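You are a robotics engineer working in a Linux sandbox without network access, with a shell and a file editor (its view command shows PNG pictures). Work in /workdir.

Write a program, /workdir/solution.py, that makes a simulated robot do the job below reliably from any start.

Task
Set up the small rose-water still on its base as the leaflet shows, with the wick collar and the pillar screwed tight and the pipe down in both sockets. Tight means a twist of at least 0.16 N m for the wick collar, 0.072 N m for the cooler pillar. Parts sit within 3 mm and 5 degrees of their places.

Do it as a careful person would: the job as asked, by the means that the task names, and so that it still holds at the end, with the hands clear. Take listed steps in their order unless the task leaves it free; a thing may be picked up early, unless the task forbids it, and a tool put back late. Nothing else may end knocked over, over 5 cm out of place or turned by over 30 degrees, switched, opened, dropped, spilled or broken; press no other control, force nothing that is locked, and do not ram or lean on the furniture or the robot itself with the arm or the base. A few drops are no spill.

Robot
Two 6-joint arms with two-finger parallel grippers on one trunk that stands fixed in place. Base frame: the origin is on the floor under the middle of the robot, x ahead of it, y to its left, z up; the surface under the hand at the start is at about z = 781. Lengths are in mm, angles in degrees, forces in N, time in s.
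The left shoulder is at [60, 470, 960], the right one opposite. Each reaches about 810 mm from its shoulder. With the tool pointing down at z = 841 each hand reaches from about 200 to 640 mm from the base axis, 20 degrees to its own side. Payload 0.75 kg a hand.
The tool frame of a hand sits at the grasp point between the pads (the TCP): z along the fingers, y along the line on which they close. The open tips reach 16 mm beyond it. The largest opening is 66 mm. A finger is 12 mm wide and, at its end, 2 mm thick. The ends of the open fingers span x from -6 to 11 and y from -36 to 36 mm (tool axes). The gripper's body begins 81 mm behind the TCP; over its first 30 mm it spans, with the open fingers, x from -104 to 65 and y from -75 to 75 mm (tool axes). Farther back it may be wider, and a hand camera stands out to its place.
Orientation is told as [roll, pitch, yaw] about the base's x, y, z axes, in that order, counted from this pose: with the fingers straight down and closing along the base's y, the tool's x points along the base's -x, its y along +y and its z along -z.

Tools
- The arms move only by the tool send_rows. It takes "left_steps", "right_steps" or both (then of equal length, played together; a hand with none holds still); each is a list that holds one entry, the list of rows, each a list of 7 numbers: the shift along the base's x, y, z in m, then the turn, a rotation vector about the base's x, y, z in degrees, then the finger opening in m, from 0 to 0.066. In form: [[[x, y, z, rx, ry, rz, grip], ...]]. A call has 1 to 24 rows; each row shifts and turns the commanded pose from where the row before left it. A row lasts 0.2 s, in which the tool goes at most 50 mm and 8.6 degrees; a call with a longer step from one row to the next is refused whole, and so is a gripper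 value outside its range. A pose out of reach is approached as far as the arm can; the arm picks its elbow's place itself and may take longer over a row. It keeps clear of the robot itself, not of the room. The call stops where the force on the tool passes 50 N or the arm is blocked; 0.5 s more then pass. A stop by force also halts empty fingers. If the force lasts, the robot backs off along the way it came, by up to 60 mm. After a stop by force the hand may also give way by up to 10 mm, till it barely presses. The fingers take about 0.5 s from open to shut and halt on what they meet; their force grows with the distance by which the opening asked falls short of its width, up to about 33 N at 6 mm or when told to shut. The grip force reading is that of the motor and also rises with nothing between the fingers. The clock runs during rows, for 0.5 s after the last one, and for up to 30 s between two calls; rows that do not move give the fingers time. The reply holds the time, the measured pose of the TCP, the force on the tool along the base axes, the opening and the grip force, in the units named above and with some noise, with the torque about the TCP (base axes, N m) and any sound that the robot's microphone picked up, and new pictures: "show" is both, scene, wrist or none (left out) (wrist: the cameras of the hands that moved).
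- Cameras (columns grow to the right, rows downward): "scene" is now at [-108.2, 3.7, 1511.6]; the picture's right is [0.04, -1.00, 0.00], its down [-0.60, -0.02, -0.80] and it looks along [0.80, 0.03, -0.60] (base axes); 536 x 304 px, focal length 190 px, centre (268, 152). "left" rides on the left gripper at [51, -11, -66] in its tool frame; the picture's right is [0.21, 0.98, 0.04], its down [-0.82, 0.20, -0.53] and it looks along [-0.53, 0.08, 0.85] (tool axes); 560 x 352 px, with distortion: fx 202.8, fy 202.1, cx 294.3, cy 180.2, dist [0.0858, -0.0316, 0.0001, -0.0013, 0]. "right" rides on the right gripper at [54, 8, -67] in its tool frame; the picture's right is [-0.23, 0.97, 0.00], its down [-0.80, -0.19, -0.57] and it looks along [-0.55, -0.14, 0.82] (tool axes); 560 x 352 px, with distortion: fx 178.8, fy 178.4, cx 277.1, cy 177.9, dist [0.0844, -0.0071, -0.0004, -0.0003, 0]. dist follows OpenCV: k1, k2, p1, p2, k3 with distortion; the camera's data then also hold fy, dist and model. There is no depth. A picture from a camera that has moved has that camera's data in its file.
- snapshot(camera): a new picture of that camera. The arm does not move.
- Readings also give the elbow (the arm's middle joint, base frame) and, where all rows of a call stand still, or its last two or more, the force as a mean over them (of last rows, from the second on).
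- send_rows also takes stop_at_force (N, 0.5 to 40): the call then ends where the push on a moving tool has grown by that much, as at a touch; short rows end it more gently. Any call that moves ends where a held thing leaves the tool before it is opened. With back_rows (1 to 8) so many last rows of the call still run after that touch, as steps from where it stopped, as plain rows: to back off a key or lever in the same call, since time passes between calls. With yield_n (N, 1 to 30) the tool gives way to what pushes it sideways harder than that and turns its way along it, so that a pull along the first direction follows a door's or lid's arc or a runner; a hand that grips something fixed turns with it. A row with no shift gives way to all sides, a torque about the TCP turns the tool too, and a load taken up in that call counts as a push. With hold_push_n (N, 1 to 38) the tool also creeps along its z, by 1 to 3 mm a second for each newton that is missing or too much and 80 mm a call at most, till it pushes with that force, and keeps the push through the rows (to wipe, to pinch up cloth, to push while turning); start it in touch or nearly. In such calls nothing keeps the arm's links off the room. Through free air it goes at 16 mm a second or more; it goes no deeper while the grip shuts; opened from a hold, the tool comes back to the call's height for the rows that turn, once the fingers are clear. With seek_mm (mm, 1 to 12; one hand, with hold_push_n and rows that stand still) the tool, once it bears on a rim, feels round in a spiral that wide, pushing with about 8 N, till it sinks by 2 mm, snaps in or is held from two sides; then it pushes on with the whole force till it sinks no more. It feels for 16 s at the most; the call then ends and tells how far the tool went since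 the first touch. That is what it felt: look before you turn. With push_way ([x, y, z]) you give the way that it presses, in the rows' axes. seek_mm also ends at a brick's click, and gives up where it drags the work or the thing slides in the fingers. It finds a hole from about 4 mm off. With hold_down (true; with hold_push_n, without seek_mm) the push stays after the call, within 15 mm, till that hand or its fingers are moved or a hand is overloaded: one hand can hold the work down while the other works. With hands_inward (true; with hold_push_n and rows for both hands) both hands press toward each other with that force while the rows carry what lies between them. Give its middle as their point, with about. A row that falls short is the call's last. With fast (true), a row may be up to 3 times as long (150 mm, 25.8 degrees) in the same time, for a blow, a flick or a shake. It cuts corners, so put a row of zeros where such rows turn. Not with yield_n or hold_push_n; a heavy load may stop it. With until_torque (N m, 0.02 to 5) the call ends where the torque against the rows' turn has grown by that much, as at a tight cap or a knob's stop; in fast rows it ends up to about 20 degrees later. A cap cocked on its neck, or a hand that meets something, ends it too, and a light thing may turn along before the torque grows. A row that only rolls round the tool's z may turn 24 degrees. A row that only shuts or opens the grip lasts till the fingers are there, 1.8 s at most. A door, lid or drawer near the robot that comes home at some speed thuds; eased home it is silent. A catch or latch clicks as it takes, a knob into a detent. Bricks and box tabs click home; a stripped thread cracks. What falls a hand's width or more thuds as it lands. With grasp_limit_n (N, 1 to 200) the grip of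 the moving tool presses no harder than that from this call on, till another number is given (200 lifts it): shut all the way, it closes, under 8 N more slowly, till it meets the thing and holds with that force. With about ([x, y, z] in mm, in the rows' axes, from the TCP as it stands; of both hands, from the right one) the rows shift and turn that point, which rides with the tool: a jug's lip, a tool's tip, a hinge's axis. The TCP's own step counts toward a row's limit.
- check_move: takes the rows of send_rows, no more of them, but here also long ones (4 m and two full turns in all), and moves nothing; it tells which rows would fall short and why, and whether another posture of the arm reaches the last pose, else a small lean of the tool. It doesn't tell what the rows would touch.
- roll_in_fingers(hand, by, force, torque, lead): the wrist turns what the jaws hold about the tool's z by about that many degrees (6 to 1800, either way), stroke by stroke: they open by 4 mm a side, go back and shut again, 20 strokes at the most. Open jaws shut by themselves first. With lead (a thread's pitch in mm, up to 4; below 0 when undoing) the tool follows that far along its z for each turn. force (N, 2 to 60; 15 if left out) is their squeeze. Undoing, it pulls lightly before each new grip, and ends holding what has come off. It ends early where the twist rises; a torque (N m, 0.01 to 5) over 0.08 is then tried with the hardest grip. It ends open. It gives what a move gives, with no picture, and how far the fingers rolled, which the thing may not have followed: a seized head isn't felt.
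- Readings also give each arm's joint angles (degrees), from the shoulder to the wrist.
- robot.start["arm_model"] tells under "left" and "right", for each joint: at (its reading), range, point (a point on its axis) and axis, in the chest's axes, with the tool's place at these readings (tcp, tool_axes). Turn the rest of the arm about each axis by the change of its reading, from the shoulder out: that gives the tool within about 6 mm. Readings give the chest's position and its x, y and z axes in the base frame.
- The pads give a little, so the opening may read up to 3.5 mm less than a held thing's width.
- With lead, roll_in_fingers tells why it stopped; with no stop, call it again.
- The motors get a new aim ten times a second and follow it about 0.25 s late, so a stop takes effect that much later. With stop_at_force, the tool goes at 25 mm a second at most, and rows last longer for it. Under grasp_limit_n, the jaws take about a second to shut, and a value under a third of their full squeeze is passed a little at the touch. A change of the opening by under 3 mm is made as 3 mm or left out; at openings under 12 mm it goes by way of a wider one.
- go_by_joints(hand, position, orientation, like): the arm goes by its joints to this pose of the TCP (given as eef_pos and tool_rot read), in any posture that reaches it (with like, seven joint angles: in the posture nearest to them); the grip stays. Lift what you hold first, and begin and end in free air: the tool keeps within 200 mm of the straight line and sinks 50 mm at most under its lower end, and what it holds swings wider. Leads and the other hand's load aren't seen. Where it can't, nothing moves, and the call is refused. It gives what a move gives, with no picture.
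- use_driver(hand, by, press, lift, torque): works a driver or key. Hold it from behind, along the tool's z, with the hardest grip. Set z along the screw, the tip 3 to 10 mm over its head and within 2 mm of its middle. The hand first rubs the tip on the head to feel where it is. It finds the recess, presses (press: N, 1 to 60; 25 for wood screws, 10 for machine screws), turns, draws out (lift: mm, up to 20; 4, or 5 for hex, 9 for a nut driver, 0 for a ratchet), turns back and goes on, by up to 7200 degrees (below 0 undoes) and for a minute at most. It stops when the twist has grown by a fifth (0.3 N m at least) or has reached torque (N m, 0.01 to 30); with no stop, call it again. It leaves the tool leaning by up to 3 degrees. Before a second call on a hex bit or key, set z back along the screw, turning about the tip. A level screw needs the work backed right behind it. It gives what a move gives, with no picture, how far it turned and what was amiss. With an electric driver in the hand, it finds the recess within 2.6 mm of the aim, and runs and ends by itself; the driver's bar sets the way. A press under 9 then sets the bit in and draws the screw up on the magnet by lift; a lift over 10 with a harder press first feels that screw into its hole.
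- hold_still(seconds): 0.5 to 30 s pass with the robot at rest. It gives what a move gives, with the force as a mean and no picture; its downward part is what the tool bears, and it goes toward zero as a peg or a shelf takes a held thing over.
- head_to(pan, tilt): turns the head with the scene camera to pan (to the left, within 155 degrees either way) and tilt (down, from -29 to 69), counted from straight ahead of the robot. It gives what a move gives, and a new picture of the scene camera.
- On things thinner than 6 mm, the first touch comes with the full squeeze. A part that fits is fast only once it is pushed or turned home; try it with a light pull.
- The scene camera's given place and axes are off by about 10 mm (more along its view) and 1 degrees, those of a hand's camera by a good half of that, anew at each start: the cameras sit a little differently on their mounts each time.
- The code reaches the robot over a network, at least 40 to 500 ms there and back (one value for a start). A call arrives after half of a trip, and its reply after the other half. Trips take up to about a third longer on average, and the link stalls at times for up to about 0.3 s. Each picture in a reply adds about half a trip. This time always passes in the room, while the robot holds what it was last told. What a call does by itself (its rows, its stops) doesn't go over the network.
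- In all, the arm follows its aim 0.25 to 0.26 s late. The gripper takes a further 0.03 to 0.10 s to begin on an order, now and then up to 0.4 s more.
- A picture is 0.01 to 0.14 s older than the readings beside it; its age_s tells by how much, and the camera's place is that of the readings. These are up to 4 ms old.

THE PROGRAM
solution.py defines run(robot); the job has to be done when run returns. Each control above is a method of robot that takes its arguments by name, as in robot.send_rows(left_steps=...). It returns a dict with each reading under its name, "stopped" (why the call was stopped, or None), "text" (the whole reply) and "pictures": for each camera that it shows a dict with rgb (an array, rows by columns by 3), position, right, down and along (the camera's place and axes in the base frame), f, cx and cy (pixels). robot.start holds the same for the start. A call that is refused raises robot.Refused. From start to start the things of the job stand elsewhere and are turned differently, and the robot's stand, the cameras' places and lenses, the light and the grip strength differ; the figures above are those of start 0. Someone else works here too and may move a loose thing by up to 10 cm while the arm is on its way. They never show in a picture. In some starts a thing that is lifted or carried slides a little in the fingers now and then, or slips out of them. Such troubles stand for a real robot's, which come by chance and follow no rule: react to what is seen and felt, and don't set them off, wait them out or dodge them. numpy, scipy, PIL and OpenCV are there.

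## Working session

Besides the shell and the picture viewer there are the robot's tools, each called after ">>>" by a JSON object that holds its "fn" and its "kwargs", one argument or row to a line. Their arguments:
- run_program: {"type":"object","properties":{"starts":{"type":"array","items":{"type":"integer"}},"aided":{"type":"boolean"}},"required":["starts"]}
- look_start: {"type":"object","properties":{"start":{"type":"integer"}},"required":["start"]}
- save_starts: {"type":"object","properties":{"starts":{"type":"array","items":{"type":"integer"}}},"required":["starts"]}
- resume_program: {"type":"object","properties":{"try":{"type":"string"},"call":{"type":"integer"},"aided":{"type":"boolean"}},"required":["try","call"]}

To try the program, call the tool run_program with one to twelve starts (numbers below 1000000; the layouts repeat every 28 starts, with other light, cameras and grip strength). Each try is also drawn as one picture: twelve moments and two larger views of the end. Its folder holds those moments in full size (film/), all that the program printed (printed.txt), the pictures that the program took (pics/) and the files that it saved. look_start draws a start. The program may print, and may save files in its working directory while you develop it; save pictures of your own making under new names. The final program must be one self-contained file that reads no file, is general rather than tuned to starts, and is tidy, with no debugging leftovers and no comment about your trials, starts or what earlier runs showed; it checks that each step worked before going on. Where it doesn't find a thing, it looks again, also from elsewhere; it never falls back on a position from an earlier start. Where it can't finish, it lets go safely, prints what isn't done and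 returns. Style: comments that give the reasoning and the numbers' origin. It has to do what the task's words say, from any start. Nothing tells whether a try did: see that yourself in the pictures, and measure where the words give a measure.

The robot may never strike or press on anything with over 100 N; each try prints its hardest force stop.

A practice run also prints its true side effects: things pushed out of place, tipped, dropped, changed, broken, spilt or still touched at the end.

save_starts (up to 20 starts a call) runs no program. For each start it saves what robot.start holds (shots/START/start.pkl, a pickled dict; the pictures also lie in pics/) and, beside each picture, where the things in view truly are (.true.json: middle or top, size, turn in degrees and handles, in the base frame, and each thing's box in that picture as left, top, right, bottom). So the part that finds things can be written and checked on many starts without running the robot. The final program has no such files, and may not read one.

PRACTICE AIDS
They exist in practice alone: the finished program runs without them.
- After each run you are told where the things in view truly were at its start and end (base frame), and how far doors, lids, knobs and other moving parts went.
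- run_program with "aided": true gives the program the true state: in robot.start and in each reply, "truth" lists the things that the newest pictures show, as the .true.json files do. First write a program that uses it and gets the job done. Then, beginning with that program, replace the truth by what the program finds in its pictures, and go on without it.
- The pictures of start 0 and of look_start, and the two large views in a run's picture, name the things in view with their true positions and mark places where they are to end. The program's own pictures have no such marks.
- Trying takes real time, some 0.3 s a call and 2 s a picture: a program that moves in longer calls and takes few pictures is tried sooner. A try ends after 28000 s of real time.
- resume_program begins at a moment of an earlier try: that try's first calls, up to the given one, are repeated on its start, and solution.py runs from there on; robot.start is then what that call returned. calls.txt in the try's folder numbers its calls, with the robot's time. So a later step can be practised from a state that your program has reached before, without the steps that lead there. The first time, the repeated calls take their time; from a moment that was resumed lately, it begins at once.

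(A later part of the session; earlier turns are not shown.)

```bash
cd /workdir && cmp solution.py old/solution_051.py && echo SAME && wc solution.py && ls runs | tail -15
```

```text
SAME
  2460  16821 135955 solution.py
055_start227
055_start228
055_start229
055_start230
055_start231
055_start232
055_start234
056_start234
057_start234
058_start234
059_start128
059_start130
059_start226
059_start228
059_start240
```

```bash
cd /workdir && grep -n -i -E "open\(|pickle|imwrite|\.save|truth|start [0-9]|trial|earlier run|debug" solution.py | head -30; python3 -c "import ast;ast.parse(open('solution.py').read());print('ok')"; python3 -m pyflakes solution.py 2>/dev/null | head
```

```text
133:# What separates an arm's readings from the truth, with the spread to be expected of each term:
969:    count, trials = 6000, []
973:        thing.frame = RANDOM.choice([frame for _, _, frame in trials[:10]]) if k % 3 else before
982:            trials.append((merit(*result) - oddness, result, thing.frame))
983:        trials.sort(key=lambda trial: -trial[0])
984:    _, result, thing.frame = trials[0]
1161:        trials = []
1166:                trials.append((self.credit(thing, views), thing.frame))
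1168:            credit, thing.frame = max(trials, key=lambda trial: trial[0])
1183:        was, middle, trials = thing.frame, thing.middle, []
1188:            trials.append((credit, thing.frame))
1204:                if max(credit for credit, _ in trials) > 0.2:
1206:        credit, thing.frame = max([(0.07, was), *trials], key=lambda trial: trial[0])
ok
```

```bash
cd /workdir && sed -n 1,60p solution.py; echo ------; grep -n -E "^(import|from) " solution.py; echo ------; grep -n -i -E "\b(runs? [0-9]|practice|aided|layout|earlier (start|run|tr)|was seen|were seen|showed|turned out|dbg|TODO|XXX|simulat|tested|in tests?)\b" solution.py; echo ------; grep -n "print(" solution.py
```

```text
"""Sets up the rose-water still on its base, in the leaflet's order.

The arms' readings are off by degrees, so the program first calibrates both arms from their own pictures of the
table. It finds each part by matching the outline of a model to the edges in those pictures. For each step it plans
a hold, with handovers where one hand cannot do it all, lines part and seat up by sight, lets the part down by feel,
and checks the result from two sides. The collar and the pillar are turned till the torque shows that they are tight.
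After any mishap it looks over the table again and goes on from what it finds there.
"""
from collections import Counter
from contextlib import suppress
from copy import copy
from functools import cached_property, lru_cache, partial
from itertools import chain, islice

import cv2
import numpy as np
from scipy import ndimage, sparse
from scipy.linalg import block_diag
from scipy.sparse.csgraph import connected_components
from scipy.spatial import ConvexHull, cKDTree
from scipy.spatial.transform import Rotation

# ======================================================================================
# Geometry and the arms' kinematics (mm and degrees throughout)
# ======================================================================================

HANDS = ("left", "right")
MIRROR = {"left": -1.0, "right": 1.0}     # joints 1, 4 and 6 of the left arm count the other way
UP = np.array([0.0, 0.0, 1.0])
TOOL_DOWN = np.diag([-1.0, 1.0, -1.0])    # the tool's axes at roll = pitch = yaw = 0
# Link sizes as robot.start["arm_model"] gives them; the upper arm has a 60 mm dog-leg.
UPPER_ARM = np.array([59.6, 0.0, 300.0])
FOREARM = 300.0
WRIST_TO_TCP = 199.9
# The joints' ranges, less the 3 to 5 degrees that the robot keeps off their ends, and short of a straight elbow or wrist.
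JOINT_RANGE = np.array([[-170, -100, 16, -170, 5, -170], [170, 67.5, 173, 170, 122, 170]])
RANDOM = np.random.default_rng(0)


def norm(v):
    return np.linalg.norm(v, axis=-1)


def unit(v):
    return v / np.maximum(norm(v), 1e-9)[..., None]


def wrap(angle):
    return (angle + 180.0) % 360.0 - 180.0


def heading(v):
    return np.degrees(np.arctan2(v[..., 1], v[..., 0]))


def angle_between(a, b):
    return np.degrees(np.arccos(np.clip((unit(a) * unit(b)).sum(-1), -1, 1)))


def about(axis, angle):
------
9:from collections import Counter
10:from contextlib import suppress
11:from copy import copy
12:from functools import cached_property, lru_cache, partial
13:from itertools import chain, islice
15:import cv2
16:import numpy as np
17:from scipy import ndimage, sparse
18:from scipy.linalg import block_diag
19:from scipy.sparse.csgraph import connected_components
20:from scipy.spatial import ConvexHull, cKDTree
21:from scipy.spatial.transform import Rotation
------
------
2223:                print(f"Looking again: {failure}.")
2353:        print("Seated the {}: {:.1f} mm aside, {:.1f} mm up, {:.1f} degrees off.".format(name, *self.scene.misfit(name)))
2409:        print(f"Tightened the {name}: {self.turned[name]:.0f} degrees, {sorted(twists)[-3]:.2f} N m.")
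2443:                print(f"Starting over with the {name}: {failure}.")
2453:        print("The still is set up.")
2459:        print(f"Stopped: {failure}. Not done: "
```

```bash
cd /workdir && for d in runs/051_*; do echo "== $d"; tail -n 6 $d/printed.txt; done
```

```text
== runs/051_start209
Tightened the pillar: 1440 degrees, 0.39 N m.
Seated the bottle: 0.3 mm aside, 0.4 mm up, 0.1 degrees off.
Seated the funnel: 1.1 mm aside, -0.4 mm up, 0.8 degrees off.
Seated the drum: 1.2 mm aside, 1.5 mm up, 1.5 degrees off.
Seated the pipe: 0.4 mm aside, -0.5 mm up, 2.7 degrees off.
The still is set up.
== runs/051_start212
Seated the bottle: 0.4 mm aside, 1.0 mm up, 0.3 degrees off.
Seated the funnel: 1.9 mm aside, -0.4 mm up, 0.1 degrees off.
Seated the drum: 0.7 mm aside, 1.9 mm up, 1.1 degrees off.
Starting over with the pipe: the pipe does not go into its seat.
Seated the pipe: 0.6 mm aside, 1.2 mm up, 0.6 degrees off.
The still is set up.
== runs/051_start213
Tightened the pillar: 1580 degrees, 0.33 N m.
Seated the bottle: 3.0 mm aside, 2.0 mm up, 1.4 degrees off.
Seated the funnel: 2.3 mm aside, -0.7 mm up, 0.7 degrees off.
Seated the drum: 0.5 mm aside, 1.7 mm up, 2.0 degrees off.
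Seated the pipe: 0.4 mm aside, 0.5 mm up, 1.2 degrees off.
The still is set up.
== runs/051_start215
Starting over with the basket: no hand can bring the basket to its place.
Starting over with the basket: no hand can bring the basket to its place.
Starting over with the basket: no hand can bring the basket to its place.
Starting over with the basket: no hand can bring the basket to its place.
Starting over with the basket: no hand can bring the basket to its place.
Stopped: no hand can bring the basket to its place. Not done: seat the basket, seat the head, tighten the pillar, seat the bottle, seat the funnel, seat the drum, seat the pipe.
== runs/051_start217
Starting over with the bottle: the bottle is not where it was.
Seated the bottle: 0.3 mm aside, 0.2 mm up, 0.8 degrees off.
Seated the funnel: 0.6 mm aside, 0.8 mm up, 0.5 degrees off.
Seated the drum: 1.4 mm aside, 1.2 mm up, 1.9 degrees off.
Seated the pipe: 0.2 mm aside, -0.8 mm up, 3.8 degrees off.
The still is set up.
== runs/051_start218
Tightened the pillar: 1620 degrees, 0.17 N m.
Seated the bottle: 0.9 mm aside, -0.3 mm up, 0.5 degrees off.
Seated the funnel: 0.6 mm aside, 0.6 mm up, 0.5 degrees off.
Seated the drum: 0.4 mm aside, 1.1 mm up, 1.7 degrees off.
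Seated the pipe: 0.8 mm aside, -0.0 mm up, 3.6 degrees off.
The still is set up.
== runs/051_start219
Tightened the pillar: 1620 degrees, 0.22 N m.
Seated the bottle: 0.3 mm aside, 0.4 mm up, 0.7 degrees off.
Seated the funnel: 0.5 mm aside, 0.9 mm up, 0.7 degrees off.
Seated the drum: 0.4 mm aside, 2.0 mm up, 0.9 degrees off.
Seated the pipe: 1.8 mm aside, 0.4 mm up, 1.7 degrees off.
The still is set up.
== runs/051_start220
Tightened the pillar: 1523 degrees, 0.14 N m.
Seated the bottle: 0.8 mm aside, 0.7 mm up, 0.4 degrees off.
Seated the funnel: 1.6 mm aside, -0.5 mm up, 0.3 degrees off.
Seated the drum: 0.7 mm aside, 1.3 mm up, 1.6 degrees off.
Seated the pipe: 0.3 mm aside, -0.3 mm up, 2.2 degrees off.
The still is set up.
== runs/051_start221
Tightened the pillar: 1278 degrees, 0.44 N m.
Seated the bottle: 0.4 mm aside, -0.1 mm up, 0.2 degrees off.
Seated the funnel: 1.3 mm aside, 0.4 mm up, 0.8 degrees off.
Seated the drum: 0.7 mm aside, 2.5 mm up, 1.6 degrees off.
Seated the pipe: 0.2 mm aside, 0.9 mm up, 2.8 degrees off.
The still is set up.
== runs/051_start222
Tightened the pillar: 1404 degrees, 0.14 N m.
Seated the bottle: 0.3 mm aside, -0.1 mm up, 0.2 degrees off.
Seated the funnel: 0.9 mm aside, 0.1 mm up, 0.4 degrees off.
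Seated the drum: 1.0 mm aside, 2.2 mm up, 1.5 degrees off.
Seated the pipe: 0.3 mm aside, 1.6 mm up, 1.2 degrees off.
The still is set up.
```

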